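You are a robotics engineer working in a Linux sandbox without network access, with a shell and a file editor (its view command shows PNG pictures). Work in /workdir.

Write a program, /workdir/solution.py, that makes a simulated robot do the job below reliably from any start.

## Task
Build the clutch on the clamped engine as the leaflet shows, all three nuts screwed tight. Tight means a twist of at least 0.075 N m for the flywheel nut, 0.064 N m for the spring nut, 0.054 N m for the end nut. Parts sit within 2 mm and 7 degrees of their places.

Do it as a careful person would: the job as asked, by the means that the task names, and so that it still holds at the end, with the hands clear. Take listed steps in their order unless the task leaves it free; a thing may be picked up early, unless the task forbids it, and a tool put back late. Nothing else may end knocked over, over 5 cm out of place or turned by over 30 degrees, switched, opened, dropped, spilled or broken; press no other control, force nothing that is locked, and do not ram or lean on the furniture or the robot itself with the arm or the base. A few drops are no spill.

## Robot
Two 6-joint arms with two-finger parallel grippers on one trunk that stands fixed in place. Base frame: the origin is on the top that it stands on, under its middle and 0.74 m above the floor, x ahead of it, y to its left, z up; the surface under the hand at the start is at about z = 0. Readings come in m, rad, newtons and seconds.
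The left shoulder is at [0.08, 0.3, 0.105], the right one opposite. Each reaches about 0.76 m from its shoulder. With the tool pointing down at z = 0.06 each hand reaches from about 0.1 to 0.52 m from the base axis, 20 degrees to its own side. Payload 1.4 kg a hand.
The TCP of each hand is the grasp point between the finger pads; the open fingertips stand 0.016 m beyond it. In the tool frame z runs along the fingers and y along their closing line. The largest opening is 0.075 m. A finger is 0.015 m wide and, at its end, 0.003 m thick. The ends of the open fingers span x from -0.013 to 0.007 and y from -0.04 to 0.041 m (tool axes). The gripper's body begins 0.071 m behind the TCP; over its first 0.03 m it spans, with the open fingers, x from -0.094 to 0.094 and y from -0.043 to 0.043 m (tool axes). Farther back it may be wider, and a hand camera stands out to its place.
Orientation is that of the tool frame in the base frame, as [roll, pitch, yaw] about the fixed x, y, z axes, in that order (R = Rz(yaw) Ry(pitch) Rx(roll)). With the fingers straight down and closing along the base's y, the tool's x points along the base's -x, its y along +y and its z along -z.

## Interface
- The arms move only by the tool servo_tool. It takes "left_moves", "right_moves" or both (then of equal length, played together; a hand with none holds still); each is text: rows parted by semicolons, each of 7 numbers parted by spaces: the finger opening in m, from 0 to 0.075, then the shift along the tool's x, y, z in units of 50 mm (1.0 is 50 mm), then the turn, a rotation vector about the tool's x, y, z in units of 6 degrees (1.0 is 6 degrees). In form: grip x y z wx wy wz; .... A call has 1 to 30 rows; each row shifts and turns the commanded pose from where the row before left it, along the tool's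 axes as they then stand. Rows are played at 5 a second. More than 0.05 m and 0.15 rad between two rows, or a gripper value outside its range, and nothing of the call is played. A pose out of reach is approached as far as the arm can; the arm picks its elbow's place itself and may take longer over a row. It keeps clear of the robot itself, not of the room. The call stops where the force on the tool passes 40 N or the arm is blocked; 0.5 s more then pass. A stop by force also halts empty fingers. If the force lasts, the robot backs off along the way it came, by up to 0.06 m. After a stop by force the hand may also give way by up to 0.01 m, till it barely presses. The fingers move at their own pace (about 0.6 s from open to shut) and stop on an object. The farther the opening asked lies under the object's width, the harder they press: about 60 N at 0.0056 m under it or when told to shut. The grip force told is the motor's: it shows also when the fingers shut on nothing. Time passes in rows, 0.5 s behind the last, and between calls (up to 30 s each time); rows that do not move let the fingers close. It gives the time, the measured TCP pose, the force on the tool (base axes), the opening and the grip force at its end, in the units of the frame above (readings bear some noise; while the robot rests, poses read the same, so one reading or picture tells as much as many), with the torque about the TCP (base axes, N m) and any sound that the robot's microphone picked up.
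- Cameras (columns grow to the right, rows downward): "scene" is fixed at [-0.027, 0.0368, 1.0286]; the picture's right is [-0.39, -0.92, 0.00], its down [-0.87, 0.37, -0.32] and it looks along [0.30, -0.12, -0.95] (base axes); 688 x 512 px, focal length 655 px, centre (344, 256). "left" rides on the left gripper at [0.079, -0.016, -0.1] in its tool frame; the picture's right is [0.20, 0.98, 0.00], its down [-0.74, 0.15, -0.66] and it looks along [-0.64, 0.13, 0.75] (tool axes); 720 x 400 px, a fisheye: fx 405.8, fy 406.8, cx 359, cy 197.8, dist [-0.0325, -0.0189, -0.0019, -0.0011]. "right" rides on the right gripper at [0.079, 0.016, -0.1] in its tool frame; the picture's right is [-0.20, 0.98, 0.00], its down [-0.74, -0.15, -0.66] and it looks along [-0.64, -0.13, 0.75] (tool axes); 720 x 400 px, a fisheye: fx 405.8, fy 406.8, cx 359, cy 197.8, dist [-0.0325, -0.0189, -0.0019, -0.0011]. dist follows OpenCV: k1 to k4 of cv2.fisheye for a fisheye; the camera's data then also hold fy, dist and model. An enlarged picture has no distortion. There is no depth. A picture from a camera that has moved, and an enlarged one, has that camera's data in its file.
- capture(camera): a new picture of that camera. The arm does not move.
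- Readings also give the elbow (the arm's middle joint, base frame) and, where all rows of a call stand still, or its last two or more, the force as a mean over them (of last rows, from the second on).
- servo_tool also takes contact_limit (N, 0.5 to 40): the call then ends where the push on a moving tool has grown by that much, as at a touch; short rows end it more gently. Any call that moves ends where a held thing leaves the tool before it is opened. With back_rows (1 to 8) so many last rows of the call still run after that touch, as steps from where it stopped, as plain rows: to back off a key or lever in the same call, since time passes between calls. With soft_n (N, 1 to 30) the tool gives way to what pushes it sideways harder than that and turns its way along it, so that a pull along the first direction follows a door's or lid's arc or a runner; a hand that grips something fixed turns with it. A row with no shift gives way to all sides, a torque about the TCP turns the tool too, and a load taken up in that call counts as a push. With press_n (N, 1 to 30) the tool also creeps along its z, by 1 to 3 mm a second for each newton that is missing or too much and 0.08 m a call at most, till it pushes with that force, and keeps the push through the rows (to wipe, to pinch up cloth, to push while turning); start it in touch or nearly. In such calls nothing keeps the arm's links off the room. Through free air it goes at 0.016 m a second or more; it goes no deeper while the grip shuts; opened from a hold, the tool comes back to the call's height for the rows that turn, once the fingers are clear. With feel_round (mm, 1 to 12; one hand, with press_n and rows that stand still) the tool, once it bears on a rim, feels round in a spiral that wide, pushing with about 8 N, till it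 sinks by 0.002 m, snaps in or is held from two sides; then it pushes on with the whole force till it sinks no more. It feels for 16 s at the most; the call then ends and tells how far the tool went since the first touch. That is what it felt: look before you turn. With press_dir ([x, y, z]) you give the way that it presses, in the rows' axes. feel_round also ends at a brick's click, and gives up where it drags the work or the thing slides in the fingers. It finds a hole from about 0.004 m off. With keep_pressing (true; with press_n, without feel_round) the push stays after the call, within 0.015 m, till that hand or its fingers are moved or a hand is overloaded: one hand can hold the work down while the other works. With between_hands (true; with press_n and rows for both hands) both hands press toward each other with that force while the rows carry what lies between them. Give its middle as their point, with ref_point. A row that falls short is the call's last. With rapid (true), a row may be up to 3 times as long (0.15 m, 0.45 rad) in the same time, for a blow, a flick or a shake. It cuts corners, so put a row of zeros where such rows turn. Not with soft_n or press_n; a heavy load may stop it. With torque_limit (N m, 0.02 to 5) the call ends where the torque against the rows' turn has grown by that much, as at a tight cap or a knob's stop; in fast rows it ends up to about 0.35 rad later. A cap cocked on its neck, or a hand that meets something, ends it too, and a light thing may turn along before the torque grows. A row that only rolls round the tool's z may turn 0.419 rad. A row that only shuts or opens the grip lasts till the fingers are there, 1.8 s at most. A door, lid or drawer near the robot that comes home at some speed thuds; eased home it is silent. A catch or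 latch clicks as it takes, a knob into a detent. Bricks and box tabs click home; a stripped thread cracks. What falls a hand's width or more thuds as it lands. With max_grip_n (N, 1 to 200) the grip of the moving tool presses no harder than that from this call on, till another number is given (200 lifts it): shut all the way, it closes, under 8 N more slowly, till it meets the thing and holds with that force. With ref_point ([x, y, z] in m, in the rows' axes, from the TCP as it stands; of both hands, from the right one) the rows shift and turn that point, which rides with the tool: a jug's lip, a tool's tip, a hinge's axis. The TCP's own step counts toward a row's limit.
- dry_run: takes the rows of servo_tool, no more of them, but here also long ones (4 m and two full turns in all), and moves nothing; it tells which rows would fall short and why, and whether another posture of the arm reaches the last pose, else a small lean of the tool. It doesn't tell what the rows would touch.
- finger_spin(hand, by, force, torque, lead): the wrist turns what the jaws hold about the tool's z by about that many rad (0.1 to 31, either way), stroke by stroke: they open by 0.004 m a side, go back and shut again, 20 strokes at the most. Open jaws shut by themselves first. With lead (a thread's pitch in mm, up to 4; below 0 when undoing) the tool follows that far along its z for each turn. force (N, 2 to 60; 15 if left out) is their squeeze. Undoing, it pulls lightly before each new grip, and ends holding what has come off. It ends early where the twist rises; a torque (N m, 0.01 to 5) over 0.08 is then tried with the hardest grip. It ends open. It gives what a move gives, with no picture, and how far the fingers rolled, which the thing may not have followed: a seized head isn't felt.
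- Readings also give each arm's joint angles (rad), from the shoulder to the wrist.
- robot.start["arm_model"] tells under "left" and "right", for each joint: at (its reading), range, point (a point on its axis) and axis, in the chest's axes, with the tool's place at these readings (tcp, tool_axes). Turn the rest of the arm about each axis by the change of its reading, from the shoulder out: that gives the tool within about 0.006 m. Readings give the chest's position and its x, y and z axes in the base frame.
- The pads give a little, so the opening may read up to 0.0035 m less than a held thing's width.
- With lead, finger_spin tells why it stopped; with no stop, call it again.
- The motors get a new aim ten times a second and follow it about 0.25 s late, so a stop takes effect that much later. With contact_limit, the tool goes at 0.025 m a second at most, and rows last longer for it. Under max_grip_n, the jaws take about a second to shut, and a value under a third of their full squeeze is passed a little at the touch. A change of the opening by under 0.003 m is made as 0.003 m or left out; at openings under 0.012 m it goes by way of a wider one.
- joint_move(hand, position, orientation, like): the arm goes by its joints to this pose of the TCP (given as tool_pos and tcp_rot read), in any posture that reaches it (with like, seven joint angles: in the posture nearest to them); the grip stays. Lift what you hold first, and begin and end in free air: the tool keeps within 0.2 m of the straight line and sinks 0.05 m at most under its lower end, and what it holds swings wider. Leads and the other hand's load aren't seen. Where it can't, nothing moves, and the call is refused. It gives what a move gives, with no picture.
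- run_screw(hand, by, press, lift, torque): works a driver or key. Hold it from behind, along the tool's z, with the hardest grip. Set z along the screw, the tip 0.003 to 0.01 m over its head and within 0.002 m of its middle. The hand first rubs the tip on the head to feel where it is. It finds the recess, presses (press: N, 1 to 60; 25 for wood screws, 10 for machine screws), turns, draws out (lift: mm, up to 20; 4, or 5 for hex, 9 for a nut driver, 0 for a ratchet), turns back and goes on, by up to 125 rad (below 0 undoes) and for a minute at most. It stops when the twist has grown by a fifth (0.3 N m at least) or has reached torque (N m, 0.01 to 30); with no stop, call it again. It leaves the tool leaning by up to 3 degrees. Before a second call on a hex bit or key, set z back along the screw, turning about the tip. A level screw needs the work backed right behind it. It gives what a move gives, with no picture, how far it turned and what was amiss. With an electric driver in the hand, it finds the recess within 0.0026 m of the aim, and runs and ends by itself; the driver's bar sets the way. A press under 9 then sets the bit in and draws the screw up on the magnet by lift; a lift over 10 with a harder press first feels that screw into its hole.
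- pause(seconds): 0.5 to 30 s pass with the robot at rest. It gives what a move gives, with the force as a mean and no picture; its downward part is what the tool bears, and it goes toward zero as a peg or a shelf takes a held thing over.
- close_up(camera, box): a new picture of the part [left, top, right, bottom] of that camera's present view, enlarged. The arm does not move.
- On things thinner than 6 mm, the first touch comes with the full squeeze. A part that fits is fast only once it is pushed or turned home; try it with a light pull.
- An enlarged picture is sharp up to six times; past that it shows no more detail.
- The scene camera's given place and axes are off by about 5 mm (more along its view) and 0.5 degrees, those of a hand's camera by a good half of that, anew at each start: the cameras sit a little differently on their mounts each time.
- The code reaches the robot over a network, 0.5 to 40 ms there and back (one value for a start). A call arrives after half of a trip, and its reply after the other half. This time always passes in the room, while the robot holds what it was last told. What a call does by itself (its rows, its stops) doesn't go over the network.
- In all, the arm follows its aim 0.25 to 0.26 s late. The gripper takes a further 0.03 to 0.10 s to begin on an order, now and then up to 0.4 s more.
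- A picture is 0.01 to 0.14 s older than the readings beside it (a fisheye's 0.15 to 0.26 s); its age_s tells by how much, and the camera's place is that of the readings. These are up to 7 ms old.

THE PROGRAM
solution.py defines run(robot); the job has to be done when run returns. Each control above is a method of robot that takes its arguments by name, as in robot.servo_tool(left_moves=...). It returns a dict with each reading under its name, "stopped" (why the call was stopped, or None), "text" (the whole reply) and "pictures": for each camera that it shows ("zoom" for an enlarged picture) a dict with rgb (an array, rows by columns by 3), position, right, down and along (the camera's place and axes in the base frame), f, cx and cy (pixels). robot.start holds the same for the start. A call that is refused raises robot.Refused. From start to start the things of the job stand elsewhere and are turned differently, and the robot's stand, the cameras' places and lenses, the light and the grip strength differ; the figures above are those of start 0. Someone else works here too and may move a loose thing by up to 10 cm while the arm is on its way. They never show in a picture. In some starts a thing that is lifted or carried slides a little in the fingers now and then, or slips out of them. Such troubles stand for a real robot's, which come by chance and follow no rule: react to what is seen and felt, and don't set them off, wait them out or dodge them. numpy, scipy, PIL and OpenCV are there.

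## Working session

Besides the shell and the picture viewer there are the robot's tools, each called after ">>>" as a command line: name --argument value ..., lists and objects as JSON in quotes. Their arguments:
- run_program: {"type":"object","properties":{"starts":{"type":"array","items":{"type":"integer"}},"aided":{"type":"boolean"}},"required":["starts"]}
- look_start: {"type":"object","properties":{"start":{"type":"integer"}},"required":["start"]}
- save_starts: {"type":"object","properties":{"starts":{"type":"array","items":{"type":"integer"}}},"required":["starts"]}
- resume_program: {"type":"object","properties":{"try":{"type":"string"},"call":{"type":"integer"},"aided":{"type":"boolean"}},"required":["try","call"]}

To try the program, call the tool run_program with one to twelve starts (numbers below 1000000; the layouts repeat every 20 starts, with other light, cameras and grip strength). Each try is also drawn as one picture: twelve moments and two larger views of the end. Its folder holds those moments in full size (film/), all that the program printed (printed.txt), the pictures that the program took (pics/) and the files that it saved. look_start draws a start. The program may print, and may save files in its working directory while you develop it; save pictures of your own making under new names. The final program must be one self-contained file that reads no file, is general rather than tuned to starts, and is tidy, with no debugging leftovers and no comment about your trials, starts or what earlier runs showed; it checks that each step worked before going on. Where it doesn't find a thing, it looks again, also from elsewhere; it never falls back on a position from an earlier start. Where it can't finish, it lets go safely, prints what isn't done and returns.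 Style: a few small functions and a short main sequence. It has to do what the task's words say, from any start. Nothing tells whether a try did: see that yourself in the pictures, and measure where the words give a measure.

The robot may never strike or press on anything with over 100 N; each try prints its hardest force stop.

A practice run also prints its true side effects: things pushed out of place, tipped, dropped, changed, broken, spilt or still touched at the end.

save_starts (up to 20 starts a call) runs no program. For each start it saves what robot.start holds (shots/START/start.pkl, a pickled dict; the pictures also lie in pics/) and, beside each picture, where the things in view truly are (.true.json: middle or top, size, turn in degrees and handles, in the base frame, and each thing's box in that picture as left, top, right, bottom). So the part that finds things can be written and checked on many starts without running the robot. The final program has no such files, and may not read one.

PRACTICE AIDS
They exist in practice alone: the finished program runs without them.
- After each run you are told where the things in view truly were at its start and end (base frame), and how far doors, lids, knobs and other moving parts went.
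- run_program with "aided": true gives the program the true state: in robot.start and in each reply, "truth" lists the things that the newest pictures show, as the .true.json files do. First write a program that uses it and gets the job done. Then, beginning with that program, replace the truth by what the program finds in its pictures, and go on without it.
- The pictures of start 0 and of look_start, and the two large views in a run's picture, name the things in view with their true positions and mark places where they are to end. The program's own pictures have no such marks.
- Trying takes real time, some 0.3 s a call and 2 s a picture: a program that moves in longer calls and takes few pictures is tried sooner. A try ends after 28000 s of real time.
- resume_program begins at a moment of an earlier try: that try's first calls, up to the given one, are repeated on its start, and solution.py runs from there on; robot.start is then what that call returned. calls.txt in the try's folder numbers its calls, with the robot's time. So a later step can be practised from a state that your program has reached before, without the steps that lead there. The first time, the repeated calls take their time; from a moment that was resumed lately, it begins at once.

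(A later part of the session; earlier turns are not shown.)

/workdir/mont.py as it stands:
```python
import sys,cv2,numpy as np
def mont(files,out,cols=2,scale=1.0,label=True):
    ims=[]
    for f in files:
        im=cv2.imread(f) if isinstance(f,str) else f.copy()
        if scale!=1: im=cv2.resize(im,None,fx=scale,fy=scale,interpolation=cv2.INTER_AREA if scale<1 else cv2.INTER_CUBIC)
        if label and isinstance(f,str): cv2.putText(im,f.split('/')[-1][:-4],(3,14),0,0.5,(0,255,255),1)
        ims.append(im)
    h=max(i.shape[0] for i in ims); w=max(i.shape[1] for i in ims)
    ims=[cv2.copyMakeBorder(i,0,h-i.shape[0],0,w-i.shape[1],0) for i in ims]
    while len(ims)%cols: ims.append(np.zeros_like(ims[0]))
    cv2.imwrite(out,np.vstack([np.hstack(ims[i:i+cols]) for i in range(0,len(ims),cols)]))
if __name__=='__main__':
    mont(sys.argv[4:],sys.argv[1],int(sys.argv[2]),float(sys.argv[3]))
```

>>> run_program --starts '[282,289,292,293,285,288,291]' --aided true

```text
start 282: the program ran to its end; ended at 1495 s after 786 calls; force stops 0; side effects: none; picture: runs/050_start282/film.png
truly, at the start (base frame, m): brass collet middle [0.172, -0.039, 0.021], turned -38.0 degrees; blue flywheel middle [0.356, -0.201, 0.013], turned 156.0 degrees; pressure plate middle [0.196, -0.086, 0.019], turned 37.0 degrees; yellow clutch shoe middle [0.331, -0.347, 0.02], turned 60.0 degrees; clutch spring middle [0.286, -0.227, 0.005], turned 69.0 degrees; two-speed clutch bell middle [0.303, 0.13, 0.021], turned -145.0 degrees; large pinion middle [0.422, -0.305, 0.021], turned 160.0 degrees; small pinion middle [0.285, -0.041, 0.021], turned -173.0 degrees; flywheel nut middle [0.367, -0.086, 0.015], turned 80.0 degrees; spring nut middle [0.376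, -0.326, 0.021], turned -65.0 degrees; end nut middle [0.217, -0.017, 0.022], turned -63.0 degrees; short coil spring middle [0.379, 0.238, 0.032], turned 120.0 degrees; thin spring collar middle [0.379, 0.288, 0.013], turned -90.0 degrees; long coil spring middle [0.427, 0.238, 0.034], turned -20.0 degrees; thick spring collar middle [0.427, 0.288, 0.016], turned -90.0 degrees; spring cup middle [0.379, 0.338, 0.015], turned -90.0 degrees
truly, at the end (base frame, m): blue flywheel middle [0.335, -0.13, 0.094], turned 169.0 degrees; two-speed clutch bell middle [0.335, -0.13, 0.117], turned -179.0 degrees; large pinion middle [0.335, -0.13, 0.127], turned -179.0 degrees; small pinion middle [0.335, -0.129, 0.134], turned -179.0 degrees; end nut middle [0.335, -0.13, 0.144], turned -89.0 degrees; short coil spring middle [0.379, 0.238, 0.032], turned 120.0 degrees; long coil spring middle [0.427, 0.238, 0.034], turned -20.0 degrees; thin spring collar middle [0.379, 0.288, 0.013], turned -90.0 degrees; thick spring collar middle [0.427, 0.288, 0.016], turned -90.0 degrees; spring cup middle [0.379, 0.338, 0.015], turned -90.0 degrees; spring cup middle [0.427, 0.338, 0.015], turned -90.0 degrees; spring board middle [0.355, 0.288, 0.011], turned -90.0 degrees; short coil spring middle [0.331, 0.238, 0.032], turned 50.0 degrees; thin spring collar middle [0.331, 0.288, 0.013], turned -90.0 degrees; spring cup middle [0.331, 0.338, 0.015], turned -90.0 degrees; long coil spring middle [0.283, 0.238, 0.034], turned -90.0 degrees

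start 289: the program ran to its end; ended at 1564 s after 812 calls; force stops 0; side effects: none; picture: runs/050_start289/film.png
truly, at the start (base frame, m): brass collet middle [0.355, -0.058, 0.021], turned -80.0 degrees; blue flywheel middle [0.249, -0.248, 0.008], turned 54.0 degrees; pressure plate middle [0.341, -0.108, 0.019], turned -5.0 degrees; yellow clutch shoe middle [0.281, -0.384, 0.02], turned 33.0 degrees; clutch spring middle [0.438, -0.312, 0.005], turned -148.0 degrees; two-speed clutch bell middle [0.259, -0.135, 0.021], turned -118.0 degrees; large pinion middle [0.381, -0.388, 0.021], turned 133.0 degrees; small pinion middle [0.438, -0.134, 0.021], turned 145.0 degrees; flywheel nut middle [0.363, -0.204, 0.015], turned -152.0 degrees; spring nut middle [0.331, -0.386, 0.021], turned -92.0 degrees; end nut middle [0.403, -0.071, 0.022], turned -105.0 degrees; spring cup middle [0.379, 0.238, 0.015], turned -90.0 degrees; spring cup middle [0.427, 0.238, 0.015], turned -90.0 degrees; spring cup middle [0.331, 0.238, 0.015], turned -90.0 degrees; thick spring collar middle [0.427, 0.188, 0.016], turned -90.0 degrees; thin spring collar middle [0.379, 0.188, 0.013], turned -90.0 degrees
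truly, at the end (base frame, m): blue flywheel middle [0.335, -0.23, 0.094], turned 57.0 degrees; two-speed clutch bell middle [0.335, -0.23, 0.117], turned -151.0 degrees; large pinion middle [0.336, -0.23, 0.127], turned 149.0 degrees; small pinion middle [0.335, -0.23, 0.134], turned 149.0 degrees; end nut middle [0.335, -0.23, 0.144], turned -119.0 degrees; spring cup middle [0.379, 0.238, 0.015], turned -90.0 degrees; spring cup middle [0.427, 0.238, 0.015], turned -90.0 degrees; spring cup middle [0.331, 0.238, 0.015], turned -90.0 degrees; thick spring collar middle [0.427, 0.188, 0.016], turned -90.0 degrees; thin spring collar middle [0.379, 0.188, 0.013], turned -90.0 degrees; spring board middle [0.355, 0.188, 0.011], turned -90.0 degrees; spring cup middle [0.283, 0.238, 0.015], turned -90.0 degrees; thin spring collar middle [0.331, 0.188, 0.013], turned -90.0 degrees; long coil spring middle [0.427, 0.138, 0.034], turned -20.0 degrees; short coil spring middle [0.379, 0.138, 0.032], turned 120.0 degrees; thick spring collar middle [0.283, 0.188, 0.016], turned -90.0 degrees

start 292: the program ran to its end; ended at 1659 s after 854 calls; force stops 0; side effects: none; picture: runs/050_start292/film.png
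truly, at the start (base frame, m): brass collet middle [0.24, -0.019, 0.021], turned -65.0 degrees; blue flywheel middle [0.188, -0.299, 0.008], turned -20.0 degrees; pressure plate middle [0.24, -0.071, 0.019], turned 10.0 degrees; yellow clutch shoe middle [0.271, -0.333, 0.02], turned 62.0 degrees; clutch spring middle [0.258, 0.042, 0.005], turned -159.0 degrees; two-speed clutch bell middle [0.304, 0.078, 0.021], turned -85.0 degrees; large pinion middle [0.361, -0.288, 0.021], turned 162.0 degrees; small pinion middle [0.34, -0.07, 0.021], turned 160.0 degrees; flywheel nut middle [0.255, -0.174, 0.015], turned -165.0 degrees; spring nut middle [0.316, -0.31, 0.021], turned -63.0 degrees; end nut middle [0.29, -0.018, 0.022], turned -90.0 degrees; spring cup middle [0.377, 0.288, 0.015], turned -90.0 degrees; thick spring collar middle [0.377, 0.238, 0.016], turned -90.0 degrees; spring cup middle [0.329, 0.288, 0.015], turned -90.0 degrees; thin spring collar middle [0.329, 0.238, 0.013], turned -90.0 degrees; long coil spring middle [0.377, 0.188, 0.034], turned -20.0 degrees
truly, at the end (base frame, m): blue flywheel middle [0.285, -0.18, 0.094], turned 42.0 degrees; two-speed clutch bell middle [0.285, -0.18, 0.117], turned -107.0 degrees; large pinion middle [0.285, -0.179, 0.127], turned -166.0 degrees; small pinion middle [0.285, -0.18, 0.134], turned 133.0 degrees; end nut middle [0.285, -0.18, 0.144], turned -109.0 degrees; spring cup middle [0.377, 0.288, 0.015], turned -90.0 degrees; thick spring collar middle [0.377, 0.238, 0.016], turned -90.0 degrees; spring cup middle [0.329, 0.288, 0.015], turned -90.0 degrees; thin spring collar middle [0.329, 0.238, 0.013], turned -90.0 degrees; long coil spring middle [0.377, 0.188, 0.034], turned -20.0 degrees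; spring cup middle [0.281, 0.288, 0.015], turned -90.0 degrees; short coil spring middle [0.329, 0.188, 0.032], turned 120.0 degrees; spring board middle [0.305, 0.238, 0.011], turned -90.0 degrees; thin spring collar middle [0.281, 0.238, 0.013], turned -90.0 degrees; short coil spring middle [0.281, 0.188, 0.032], turned 50.0 degrees; spring cup middle [0.233, 0.288, 0.015], turned -90.0 degrees
Trying again: the flywheel nut is not where it was.

start 293: the program ran to its end; ended at 1596 s after 858 calls; force stops 0; side effects: none; picture: runs/050_start293/film.png
truly, at the start (base frame, m): brass collet middle [0.303, 0.084, 0.021], turned -90.0 degrees; blue flywheel middle [0.408, -0.404, 0.008], turned 88.0 degrees; pressure plate middle [0.281, 0.037, 0.019], turned -15.0 degrees; yellow clutch shoe middle [0.203, -0.276, 0.02], turned 25.0 degrees; clutch spring middle [0.099, -0.022, 0.005], turned 138.0 degrees; two-speed clutch bell middle [0.374, -0.076, 0.029], turned -2.0 degrees; large pinion middle [0.302, -0.294, 0.021], turned 124.0 degrees; small pinion middle [0.372, -0.005, 0.021], turned 135.0 degrees; flywheel nut middle [0.343, -0.206, 0.007], turned -92.0 degrees; spring nut middle [0.253, -0.285, 0.021], turned -101.0 degrees; end nut middle [0.348, 0.064, 0.022], turned -115.0 degrees; thin spring collar middle [0.379, 0.288, 0.013], turned -90.0 degrees; thick spring collar middle [0.427, 0.288, 0.016], turned -90.0 degrees; short coil spring middle [0.379, 0.238, 0.032], turned 120.0 degrees; long coil spring middle [0.427, 0.238, 0.034], turned -20.0 degrees; spring cup middle [0.379, 0.338, 0.015], turned -90.0 degrees
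truly, at the end (base frame, m): brass collet middle [0.335, -0.13, 0.088], turned -119.0 degrees; blue flywheel middle [0.335, -0.13, 0.094], turned 136.0 degrees; two-speed clutch bell middle [0.335, -0.13, 0.117], turned -73.0 degrees; large pinion middle [0.335, -0.13, 0.127], turned 167.0 degrees; small pinion middle [0.335, -0.13, 0.134], turned 106.0 degrees; end nut middle [0.335, -0.13, 0.144], turned -143.0 degrees; thick spring collar middle [0.427, 0.288, 0.016], turned -90.0 degrees; thin spring collar middle [0.379, 0.288, 0.013], turned -90.0 degrees; short coil spring middle [0.379, 0.238, 0.032], turned 120.0 degrees; long coil spring middle [0.427, 0.238, 0.034], turned -20.0 degrees; spring cup middle [0.379, 0.338, 0.015], turned -90.0 degrees; spring cup middle [0.427, 0.338, 0.015], turned -90.0 degrees; spring board middle [0.355, 0.288, 0.011], turned -90.0 degrees; thin spring collar middle [0.331, 0.288, 0.013], turned -90.0 degrees; short coil spring middle [0.331, 0.238, 0.032], turned 50.0 degrees; spring cup middle [0.331, 0.338, 0.015], turned -90.0 degrees

start 285: the program ran to its end; ended at 1716 s after 972 calls; force stops 0; side effects: none; picture: runs/050_start285/film.png
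truly, at the start (base frame, m): brass collet middle [0.202, 0.141, 0.021], turned -67.0 degrees; blue flywheel middle [0.239, -0.338, 0.008], turned 26.0 degrees; pressure plate middle [0.2, 0.089, 0.019], turned 8.0 degrees; yellow clutch shoe middle [0.219, -0.224, 0.02], turned 43.0 degrees; clutch spring middle [0.289, 0.165, 0.014], turned 3.0 degrees; two-speed clutch bell middle [0.141, -0.055, 0.021], turned 146.0 degrees; large pinion middle [0.318, -0.211, 0.021], turned 143.0 degrees; small pinion middle [0.3, 0.085, 0.021], turned 158.0 degrees; flywheel nut middle [0.221, -0.039, 0.007], turned -4.0 degrees; spring nut middle [0.268, -0.217, 0.021], turned -82.0 degrees; end nut middle [0.252, 0.139, 0.022], turned -92.0 degrees; long coil spring middle [0.377, 0.288, 0.034], turned -20.0 degrees; short coil spring middle [0.329, 0.288, 0.032], turned 120.0 degrees; thick spring collar middle [0.377, 0.338, 0.016], turned -90.0 degrees; thin spring collar middle [0.329, 0.338, 0.013], turned -90.0 degrees; spring cup middle [0.377, 0.388, 0.015], turned -90.0 degrees
truly, at the end (base frame, m): blue flywheel middle [0.285, -0.079, 0.094], turned 99.0 degrees; clutch spring middle [0.285, -0.08, 0.108], turned -27.0 degrees; two-speed clutch bell middle [0.285, -0.08, 0.117], turned 119.0 degrees; large pinion middle [0.285, -0.08, 0.127], turned 179.0 degrees; small pinion middle [0.286, -0.08, 0.134], turned 119.0 degrees; end nut middle [0.285, -0.08, 0.144], turned -105.0 degrees; long coil spring middle [0.377, 0.288, 0.034], turned -20.0 degrees; short coil spring middle [0.329, 0.288, 0.032], turned 120.0 degrees; thick spring collar middle [0.377, 0.338, 0.016], turned -90.0 degrees; thin spring collar middle [0.329, 0.338, 0.013], turned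 -90.0 degrees; spring cup middle [0.377, 0.388, 0.015], turned -90.0 degrees; short coil spring middle [0.281, 0.288, 0.032], turned 50.0 degrees; spring board middle [0.305, 0.338, 0.011], turned -90.0 degrees; spring cup middle [0.329, 0.388, 0.015], turned -90.0 degrees; thin spring collar middle [0.281, 0.338, 0.013], turned -90.0 degrees; spring cup middle [0.281, 0.388, 0.015], turned -90.0 degrees

start 288: the program ran to its end; ended at 1562 s after 843 calls; force stops 0; side effects: none; picture: runs/050_start288/film.png
truly, at the start (base frame, m): brass collet middle [0.322, 0.139, 0.021], turned -50.0 degrees; blue flywheel middle [0.413, -0.002, 0.008], turned 58.0 degrees; pressure plate middle [0.335, 0.089, 0.019], turned 25.0 degrees; yellow clutch shoe middle [0.207, -0.265, 0.02], turned 49.0 degrees; clutch spring middle [0.449, -0.064, 0.005], turned -55.0 degrees; two-speed clutch bell middle [0.335, -0.006, 0.025], turned 51.0 degrees; large pinion middle [0.304, -0.24, 0.021], turned 149.0 degrees; small pinion middle [0.432, 0.114, 0.021], turned 175.0 degrees; flywheel nut middle [0.291, -0.173, 0.007], turned -161.0 degrees; spring nut middle [0.255, -0.252, 0.021], turned -76.0 degrees; end nut middle [0.37, 0.152, 0.022], turned -75.0 degrees; short coil spring middle [0.379, 0.288, 0.032], turned 120.0 degrees; long coil spring middle [0.427, 0.288, 0.034], turned -20.0 degrees; short coil spring middle [0.331, 0.288, 0.032], turned 50.0 degrees; thin spring collar middle [0.379, 0.338, 0.013], turned -90.0 degrees; thick spring collar middle [0.427, 0.338, 0.016], turned -90.0 degrees
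truly, at the end (base frame, m): brass collet middle [0.335, -0.08, 0.088], turned -72.0 degrees; blue flywheel middle [0.334, -0.08, 0.094], turned 68.0 degrees; pressure plate middle [0.335, -0.08, 0.095], turned 69.0 degrees; clutch spring middle [0.335, -0.081, 0.107], turned -61.0 degrees; two-speed clutch bell middle [0.335, -0.08, 0.117], turned 38.0 degrees; large pinion middle [0.335, -0.08, 0.127], turned 158.0 degrees; small pinion middle [0.335, -0.079, 0.134], turned 158.0 degrees; end nut middle [0.335, -0.08, 0.144], turned -94.0 degrees; short coil spring middle [0.379, 0.288, 0.032], turned 120.0 degrees; long coil spring middle [0.427, 0.288, 0.034], turned -20.0 degrees; short coil spring middle [0.331, 0.288, 0.032], turned 50.0 degrees; thin spring collar middle [0.379, 0.338, 0.013], turned -90.0 degrees; thick spring collar middle [0.427, 0.338, 0.016], turned -90.0 degrees; spring board middle [0.355, 0.338, 0.011], turned -90.0 degrees; thin spring collar middle [0.331, 0.338, 0.013], turned -90.0 degrees; spring cup middle [0.379, 0.388, 0.015], turned -90.0 degrees

start 291: the program ran to its end; ended at 1630 s after 895 calls; force stops 0; side effects: none; picture: runs/050_start291/film.png
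truly, at the start (base frame, m): brass collet middle [0.275, 0.102, 0.021], turned -48.0 degrees; blue flywheel middle [0.232, -0.407, 0.008], turned 102.0 degrees; pressure plate middle [0.29, 0.052, 0.019], turned 27.0 degrees; yellow clutch shoe middle [0.206, -0.277, 0.02], turned 9.0 degrees; clutch spring middle [0.467, -0.042, 0.005], turned -141.0 degrees; two-speed clutch bell middle [0.411, -0.24, 0.021], turned 53.0 degrees; large pinion middle [0.296, -0.321, 0.021], turned 109.0 degrees; small pinion middle [0.386, 0.082, 0.021], turned 177.0 degrees; flywheel nut middle [0.487, -0.242, 0.007], turned -21.0 degrees; spring nut middle [0.251, -0.299, 0.021], turned -116.0 degrees; end nut middle [0.323, 0.117, 0.022], turned -73.0 degrees; short coil spring middle [0.379, 0.238, 0.032], turned 120.0 degrees; long coil spring middle [0.427, 0.238, 0.034], turned -20.0 degrees; thin spring collar middle [0.379, 0.288, 0.013], turned -90.0 degrees; thick spring collar middle [0.427, 0.288, 0.016], turned -90.0 degrees; spring cup middle [0.379, 0.338, 0.015], turned -90.0 degrees
truly, at the end (base frame, m): brass collet middle [0.335, -0.13, 0.088], turned -72.0 degrees; blue flywheel middle [0.335, -0.13, 0.094], turned -118.0 degrees; pressure plate middle [0.335, -0.13, 0.095], turned 63.0 degrees; clutch spring middle [0.335, -0.13, 0.107], turned -138.0 degrees; two-speed clutch bell middle [0.335, -0.13, 0.117], turned 78.0 degrees; large pinion middle [0.335, -0.129, 0.127], turned 138.0 degrees; small pinion middle [0.336, -0.13, 0.134], turned 138.0 degrees; end nut middle [0.335, -0.13, 0.144], turned -98.0 degrees; short coil spring middle [0.379, 0.238, 0.032], turned 120.0 degrees; long coil spring middle [0.427, 0.238, 0.034], turned -20.0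 degrees; thin spring collar middle [0.379, 0.288, 0.013], turned -90.0 degrees; thick spring collar middle [0.427, 0.288, 0.016], turned -90.0 degrees; spring cup middle [0.379, 0.338, 0.015], turned -90.0 degrees; spring cup middle [0.427, 0.338, 0.015], turned -90.0 degrees; spring board middle [0.355, 0.288, 0.011], turned -90.0 degrees; short coil spring middle [0.331, 0.238, 0.032], turned 50.0 degrees
```

```bash
cd /workdir; ./py - <<'EOF'
import cv2,numpy as np,glob
from mont import mont
ims=[cv2.imread(f'shots/{s}/pics/000_scene.png') for s in range(20)]
ref=ims[0]; sift=cv2.SIFT_create(); 
def feat(im):
    g=cv2.resize(im,None,fx=2,fy=2,interpolation=cv2.INTER_CUBIC); m=np.zeros(g.shape[:2],np.uint8); m[:600,:700]=255
    return g,*sift.detectAndCompute(g,m)
g0,k0,d0=feat(ref); out=[]
for s,im in enumerate(ims):
    g,k,d=feat(im); ms=[a for a,b in cv2.BFMatcher().knnMatch(d,d0,2) if a.distance<0.8*b.distance]
    H,inl=cv2.findHomography(np.float32([k[a.queryIdx].pt for a in ms]),np.float32([k0[a.trainIdx].pt for a in ms]),cv2.RANSAC,2)
    out.append(cv2.warpPerspective(g,H,(700,600)))
A=np.array(out,float)
med=np.median(A,0).astype(np.uint8); N=A/np.median(A[:,150:350,200:400],axis=(1,2),keepdims=True)*200
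sd=np.clip(np.percentile(np.abs(N-np.median(N,0)).max(-1),80,axis=0)*3,0,255).astype(np.uint8)
cv2.imwrite('v/a.png',np.hstack([med,cv2.cvtColor(sd,cv2.COLOR_GRAY2BGR)]))
EOF
```

```text
(no output)
```

View /workdir/v/a.png

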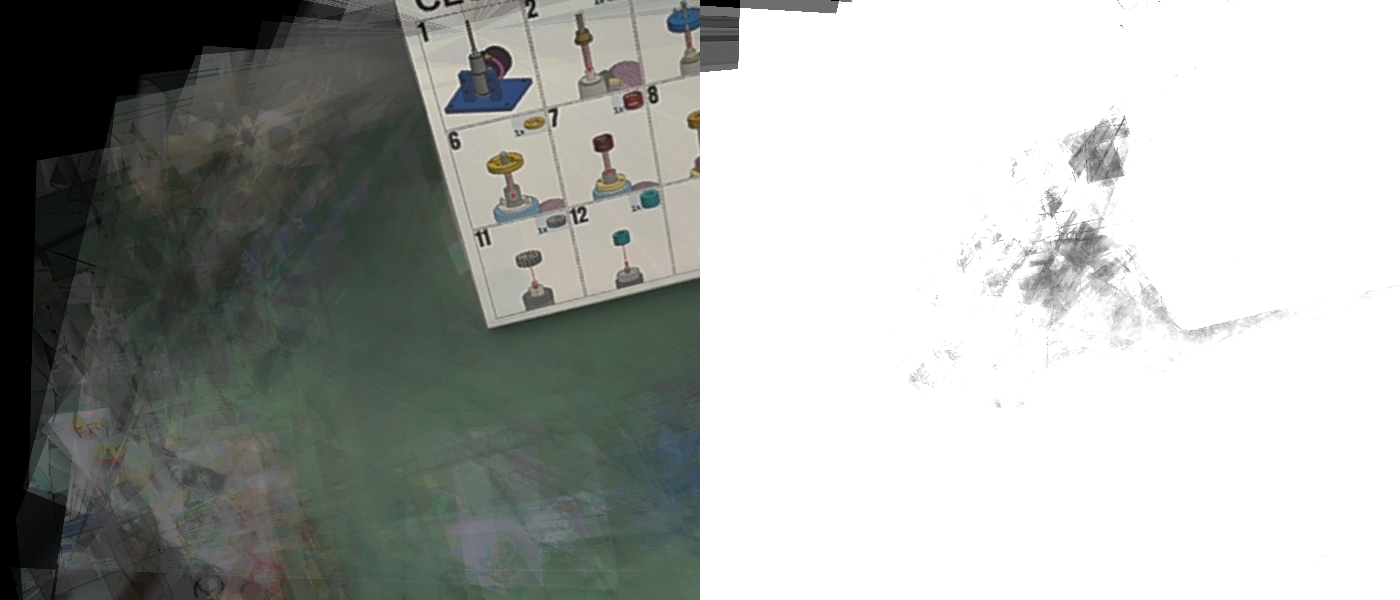

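```bash
cd /workdir; ./py - <<'EOF'
import cv2,numpy as np,glob
ims=[cv2.imread(f'shots/{s}/pics/000_scene.png') for s in range(20)]
sift=cv2.SIFT_create()
def feat(im):
    g=cv2.resize(im,None,fx=2,fy=2,interpolation=cv2.INTER_CUBIC); return g,*sift.detectAndCompute(g,None)
g0,k0,d0=feat(ims[7]); keep=[i for i,k in enumerate(k0) if k.pt[0]<700 and k.pt[1]<520]; k0=[k0[i] for i in keep]; d0=d0[keep]; out=[]
for s,im in enumerate(ims):
    g,k,d=feat(im); ms=[a for a,b in cv2.BFMatcher().knnMatch(d,d0,2) if a.distance<0.8*b.distance]
    H,inl=cv2.findHomography(np.float32([k[a.queryIdx].pt for a in ms]),np.float32([k0[a.trainIdx].pt for a in ms]),cv2.RANSAC,2)
    out.append(cv2.warpPerspective(g,H,(720,560)))
med=np.median(np.array(out),0).astype(np.uint8)
hp=lambda im:(lambda g:g-cv2.GaussianBlur(g,(0,0),6))(cv2.GaussianBlur(im.astype(np.float32),(0,0),1.5))
B=lambda x:cv2.GaussianBlur(x.sum(-1),(0,0),8)
m=hp(med); C=np.array([B(hp(o)*m)/np.sqrt(B(hp(o)**2)*B(m*m)+1) for o in out])
cv2.imwrite('v/a.png',np.hstack([med,cv2.cvtColor(np.uint8(np.clip(np.percentile(C,30,axis=0),0,1)*255),cv2.COLOR_GRAY2BGR)]))
EOF
```

```text
(no output)
```

View /workdir/v/a.png

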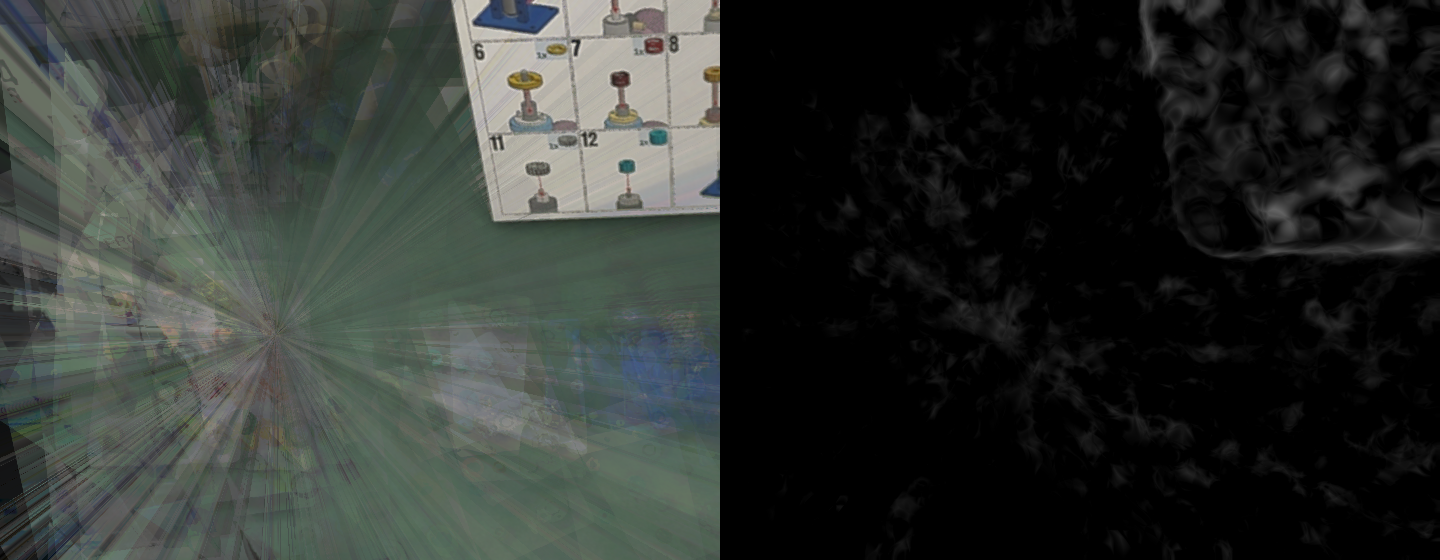

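```bash
cd /workdir; ./py - <<'EOF'
import cv2,numpy as np,glob
from mont import mont
f=cv2.imread('runs/045_start187/film.png'); c=np.float32([[58,714],[252,585],[291,707],[161,816]])
ref=cv2.imread(sorted(glob.glob('runs/045_start187/film/*'))[-1]); print(ref.shape, sorted(glob.glob('runs/045_start187/film/*'))[-1])
c=(c-[51,600])*(688/538.); G=cv2.getPerspectiveTransform(np.float32(c*2),np.float32([[0,0],[400,0],[400,280],[0,280]]))
sift=cv2.SIFT_create(contrastThreshold=0.02); up=lambda im:cv2.resize(im,None,fx=2,fy=2,interpolation=cv2.INTER_CUBIC)
r=cv2.warpPerspective(up(ref),G,(400,280)); k0,d0=sift.detectAndCompute(r,None); out=[]
for s in range(20):
    g=up(cv2.imread(f'shots/{s}/pics/000_scene.png')); k,d=sift.detectAndCompute(g,None)
    ms=[a for a,b in cv2.BFMatcher().knnMatch(d0,d,2) if a.distance<0.85*b.distance]
    H,inl=cv2.findHomography(np.float32([k[a.trainIdx].pt for a in ms]),np.float32([k0[a.queryIdx].pt for a in ms]),cv2.RANSAC,2.5,maxIters=20000)
    if inl.sum()>14: out.append(cv2.warpPerspective(g,H,(400,280)))
print(len(out)); mont([cv2.resize(o,(330,231),interpolation=cv2.INTER_AREA) for o in out[:16]],'v/a.png',4)
EOF
```

```text
(400, 640, 3) runs/045_start187/film/11_695s.png
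20
```

View /workdir/v/a.png

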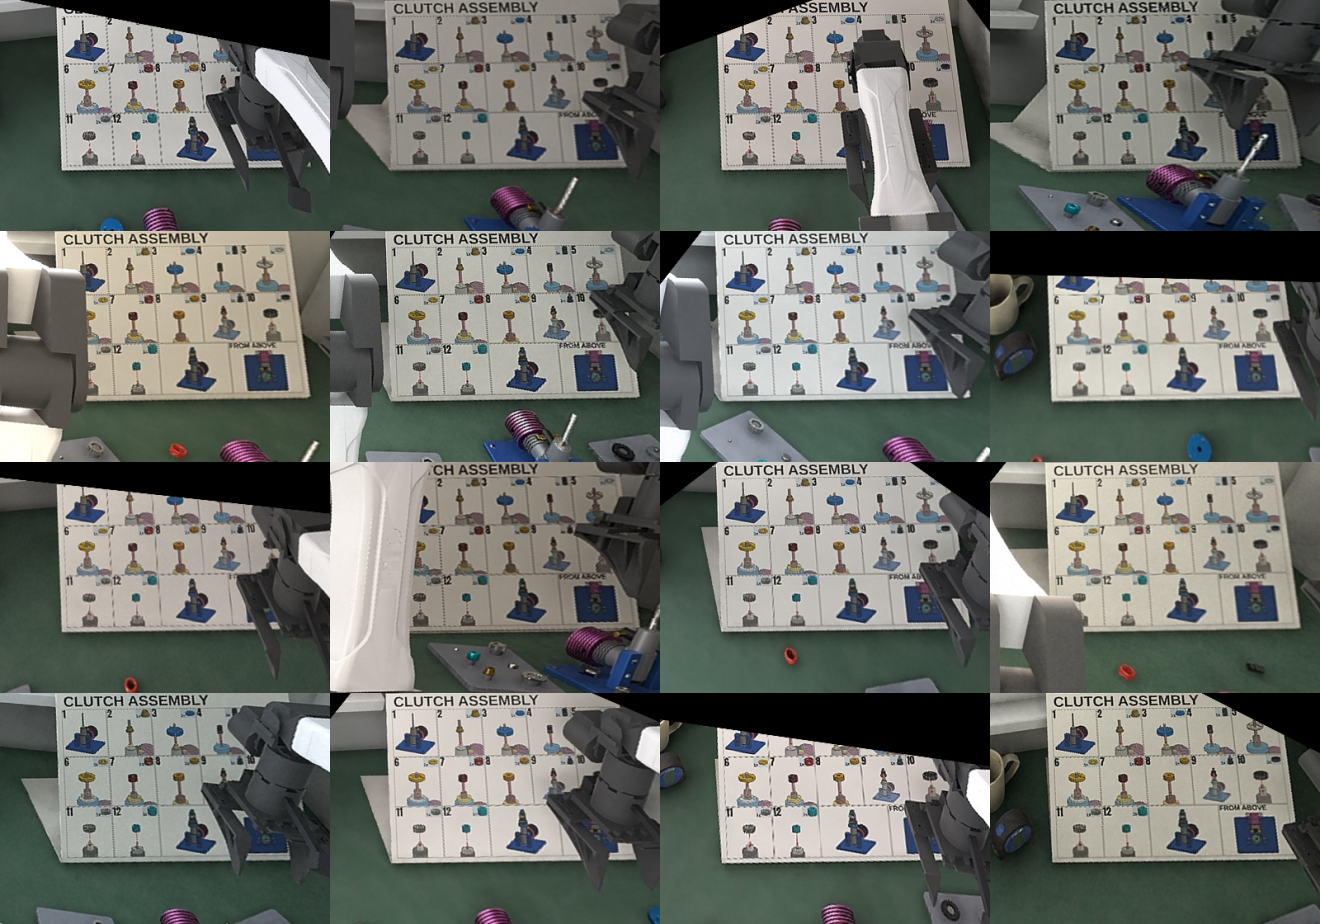

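```bash
cd /workdir; grep -n '' src/*.py | grep -v '#dbg' | awk -F: '{l=$0; sub(/^[^:]*:[^:]*:/,"",l); if (length(l)>120) print $1":"$2":"l}' | sed 's/^src\///'
```

```text
arm.py:64:        return np.array([untwist(back @ self.modelled(self.q, self.errors + s)) / s.sum() for s in np.diag(self.SPREAD * 1e-3)]).T
arm.py:80:        steps = [untwist(inverse(A) @ B) / np.r_[[0.05] * 3, [6 * DEG] * 3] for A, B in zip([self.command, *commands], commands)]
arm.py:173:            path = np.concatenate([np.linspace(a, b, int(np.abs(b - a).sum() / 0.04) + 2) for a, b in zip(stops, stops[1:])])
arm.py:201:                aim = np.clip(chance.normal(start + chance.random() * (goal - start) + [0, -0.2, -0.4, 0, 0, 0], 0.5), low, high)
arm.py:242:        half = np.clip(np.ptp(pixels, axis=0).max() / 2 + margin * self.lens.scale(points.mean(0)), 60, self.lens.size[1] / 2)
arm.py:248:        view = self.look(apply(self.pose, [[0, 0.045, 0.02], [0, -0.045, 0.02], [0, 0.05, -0.04], [0, -0.05, -0.04]]), 0.01)
bench.py:1:# ---------------------------------------------------------------- the bench: its frame has the engine's shaft for z axis
bench.py:69:        return things + [thing for part, T in {**self.loose, **self.built}.items() if part is not but for thing in part.obstacles(T)]
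bench.py:88:        free = clearance([*self.fixtures(), block(base, [0, -400, 0], [105, -200, 100])], points[..., None, :] + 10 * MM * EZ, 0)
bench.py:120:        x, y, yaw = np.median([[*T[:2, 3], heading(T)] for T, quality in fits if quality > 0.6] or [[*guess[:2, 3], heading(guess)]], 0)
bench.py:159:            U, quality = max((fit_pose(close, engine_shape(), U, doubt, pivot=pose(0.04 * EZ)) for U, _ in fits), key=lambda f: f[1])
bench.py:204:        patches = apply(arm.base, lattice(np.arange(0.07, 0.53, 0.025), np.arange(-0.5, 0.22, 0.025), 0.008)).reshape(-1, 3)
bench.py:215:                    shown = arm.lens.shows(pixels, 25) & (pixels[:, 1] < np.where(abs(pixels[:, 0] - 360) > 100, 225, 140))
find.py:12:    return ['standing', 'leaning', 'lying', 'inverted'][np.searchsorted([4, 50, 130], angle_between(T[:3, 2], EZ) / DEG)]
find.py:39:    """The best fit of a part in a picture and its quality; the guesses may be `search` off and turned about its axis."""
find.py:41:        return fit_pose(view, part.shape, T, doubt, 0, covers, upright(EZ * part.height / 2, np.arctan2(T[2, 1], T[2, 0])))
find.py:45:        turns = [T @ upright(0, yaw) for yaw in (np.arange(-9, 9) * part.period / 18 if part.period and doubt[5] > 0.05 else [0])]
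find.py:67:        total[view.ground] += view.read(patches(bench, part, view), points[view.ground] + EZ * min(part.height / 2, part.radius))
find.py:72:    return [(weight, point) for weight, point in found if all(np.linalg.norm((point - peg)[:2]) > 11 * MM for peg in bench.pegs())]
find.py:77:    points = [[*corner, z * part.height] for r in (0.4, 0.65, 0.85) for corner in hexagon(r * part.radius) for z in (0.3, 0.8)]
find.py:104:            near = [view for view in views if view.shows(view.project(middle), 20) and view.sees(middle[None], covers)[0]]
find.py:107:                score, colour = best_shifts(view, part.outline, [T], 0, covers, 1.2 * MM)[0][0], colour_of(bench, view, part, T)
find.py:115:        quality *= min(1, visible_edges(view, part.outline, T, covers, 100)[2] / 0.6, colour_of(bench, view, part, T) / 0.3)
find.py:126:    kinds = ['lying', 'standing', 'leaning', 'inverted'] if part is FLYWHEEL_NUT else ['standing', 'leaning', 'lying', 'inverted']
job.py:37:    return sum(2 for failed in bench.failed_poses if np.linalg.norm(untwist(inverse(failed) @ H) * [20, 20, 20, 1, 1, 1]) < 0.4)
job.py:43:    yaws += heading(bench.built[KEYS[part]]) if part in KEYS else bench.outward(np.zeros(3)) - heading(hand @ pose(R=DOWN))
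job.py:56:                    yield 2 * abs(lean) + 150 * higher + across_pins, hand_at(EZ * (part.tips + higher), yaw, lean), part.girth
job.py:65:                        yield abs(lean) + 4 * abs(aside) + 6 * abs(share - 0.56), upright(0, aside) @ inverse(T) @ hand, 2 * part.radius
job.py:80:                best = min(best, Grip(cost + hidden + 0.3 * rank + 60 * (16 * MM - spare), hand, width + spare, way), key=lambda g: g.cost)
job.py:91:        if cost < best.cost and arm.chain.slack(arm.posture(T @ hand)) > 0.06 and (cost := cost + after(hand)) < best.cost:
job.py:190:    """Measure how the part sits between the fingers; once it is threaded, the things under it make its turn hard to see."""
job.py:201:        tipped = [arm.pose @ pose(EZ * 0.012, turn(EY * tip * DEG)) @ pose(-EZ * 0.012) @ arm.held for tip in range(-40, 41, 10)]
job.py:307:    """Lower the part in hand along the axis of S to the height z, tapping round if it catches; returns whether it got there."""
job.py:331:    tops = [other.seat + top * MM for other in bench.built for radius, top in other.body if radius * MM > part.girth / 2 + 0.5 * MM]
job.py:368:    """Lower the part in hand from over the shaft's tip to its place, aiming to one side; returns whether it got there."""
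job.py:404:    """Find how the flywheel or the bell is turned, as whatever rubs on them turns them; returns whether that is seen."""
job.py:409:    T, quality = match(view, top, [upright(EZ * top.seat, heading(bench.built[key]))], 2 * MM, covers, DOUBTS['threaded'])
job.py:414:        fits = best_shifts(view, pins_shape(top is PLATE), [foot @ upright(0, a) for a in yaws], 0.3 * MM, covers, 0.15 * MM)
job.py:427:    guesses = [pose(EZ * z, R) @ upright(0, heading(bench.built[part])) for z in np.arange(part.seat, top, 2.5 * MM) for R in tilts]
job.py:434:        return T, (quality - 0.08) * (np.hypot(*part.middle(T)[:2]) < 4.5 * MM and colour_of(bench, view, part, T) > 0.15)
job.py:469:    """How far the hand can turn to either side round the shaft with its fingertips at the height z, and its lean for that."""
kin.py:79:        arm = [elbow, elbow + 0.035 * unit(elbow - wrist), (elbow + wrist) / 2, wrist, places[:, 4] - 0.025 * axes[:, 4] * self.axes[0, 2]]
shapes.py:61:        finger = (z < 17) & (y > -0.4) & (y < np.interp(z, *FINGER_THICKNESS) + 1) & (x > np.interp(z, *FINGER_BACK) - 1)
shapes.py:197:        points = [[(radius - 1.5) * np.cos(a), (radius - 1.5) * np.sin(a), z] for radius, z in rims for a in np.arange(12) * np.pi / 6]
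shapes.py:203:FLYWHEEL_NUT = Part('flywheel nut', flywheel_nut_shape(), [(7, 6.5), (6, 17.5)], (0.01, -0.02, -0.25), 12, 10, 94, period=60)
shapes.py:204:PLATE = Part('pressure plate', ring_shape(13.57, 2.6, 7.28, hole=1.84), [(13.6, 2.8)], (0, 0, 0.5), 27, -1, 94, (112, 102), 180)
shapes.py:205:SHOE = Part('yellow clutch shoe', ring_shape(13.6, 4.6, 7.28, hole=1.77), [(13.7, 4.8)], (0.14, -1.05, 0.3), 27, 0, 97, (112, 102), 180)
shapes.py:208:BELL = Part('two-speed clutch bell', bell_shape(), [(16, 12), (12.6, 28), (6.8, 42)], (-0.04, -0.04, -0.45), 32, 2, 95.6, period=60)
shapes.py:209:LARGE_PINION = Part('large pinion', pinion_shape(24, 12.67, 10.6, 0.44), [(12.7, 7)], (0, 0, -0.45), 25, 1.5, 123.6, (138,), 60,
shapes.py:211:SMALL_PINION = Part('small pinion', pinion_shape(18, 10.38, 8.46, 0.38), [(10.4, 7)], (0, 0, 0.45), 21, 1.5, 130.6, (138,), 60,
view.py:65:        """At a quarter of the size: the log ratios of red and of blue to green, and the lightness against the median."""
view.py:76:        """For each of twelve directions, how clearly a shrunk piece of the picture shows an edge that faces that way."""
view.py:78:        piece = cv2.warpAffine(self.tones(), move, tuple(size * stride), flags=cv2.INTER_NEAREST, borderValue=[np.nan] * 3)
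view.py:79:        small = cv2.transform(cv2.GaussianBlur(cv2.resize(piece, tuple(size), interpolation=cv2.INTER_AREA), (5, 5), 0.7), tint.T)
view.py:241:        return np.stack([(view.project(apply(placed(state + 1e-3 * d), points)) - pixels) / 1e-3 for d in np.eye(6)], -1)
```

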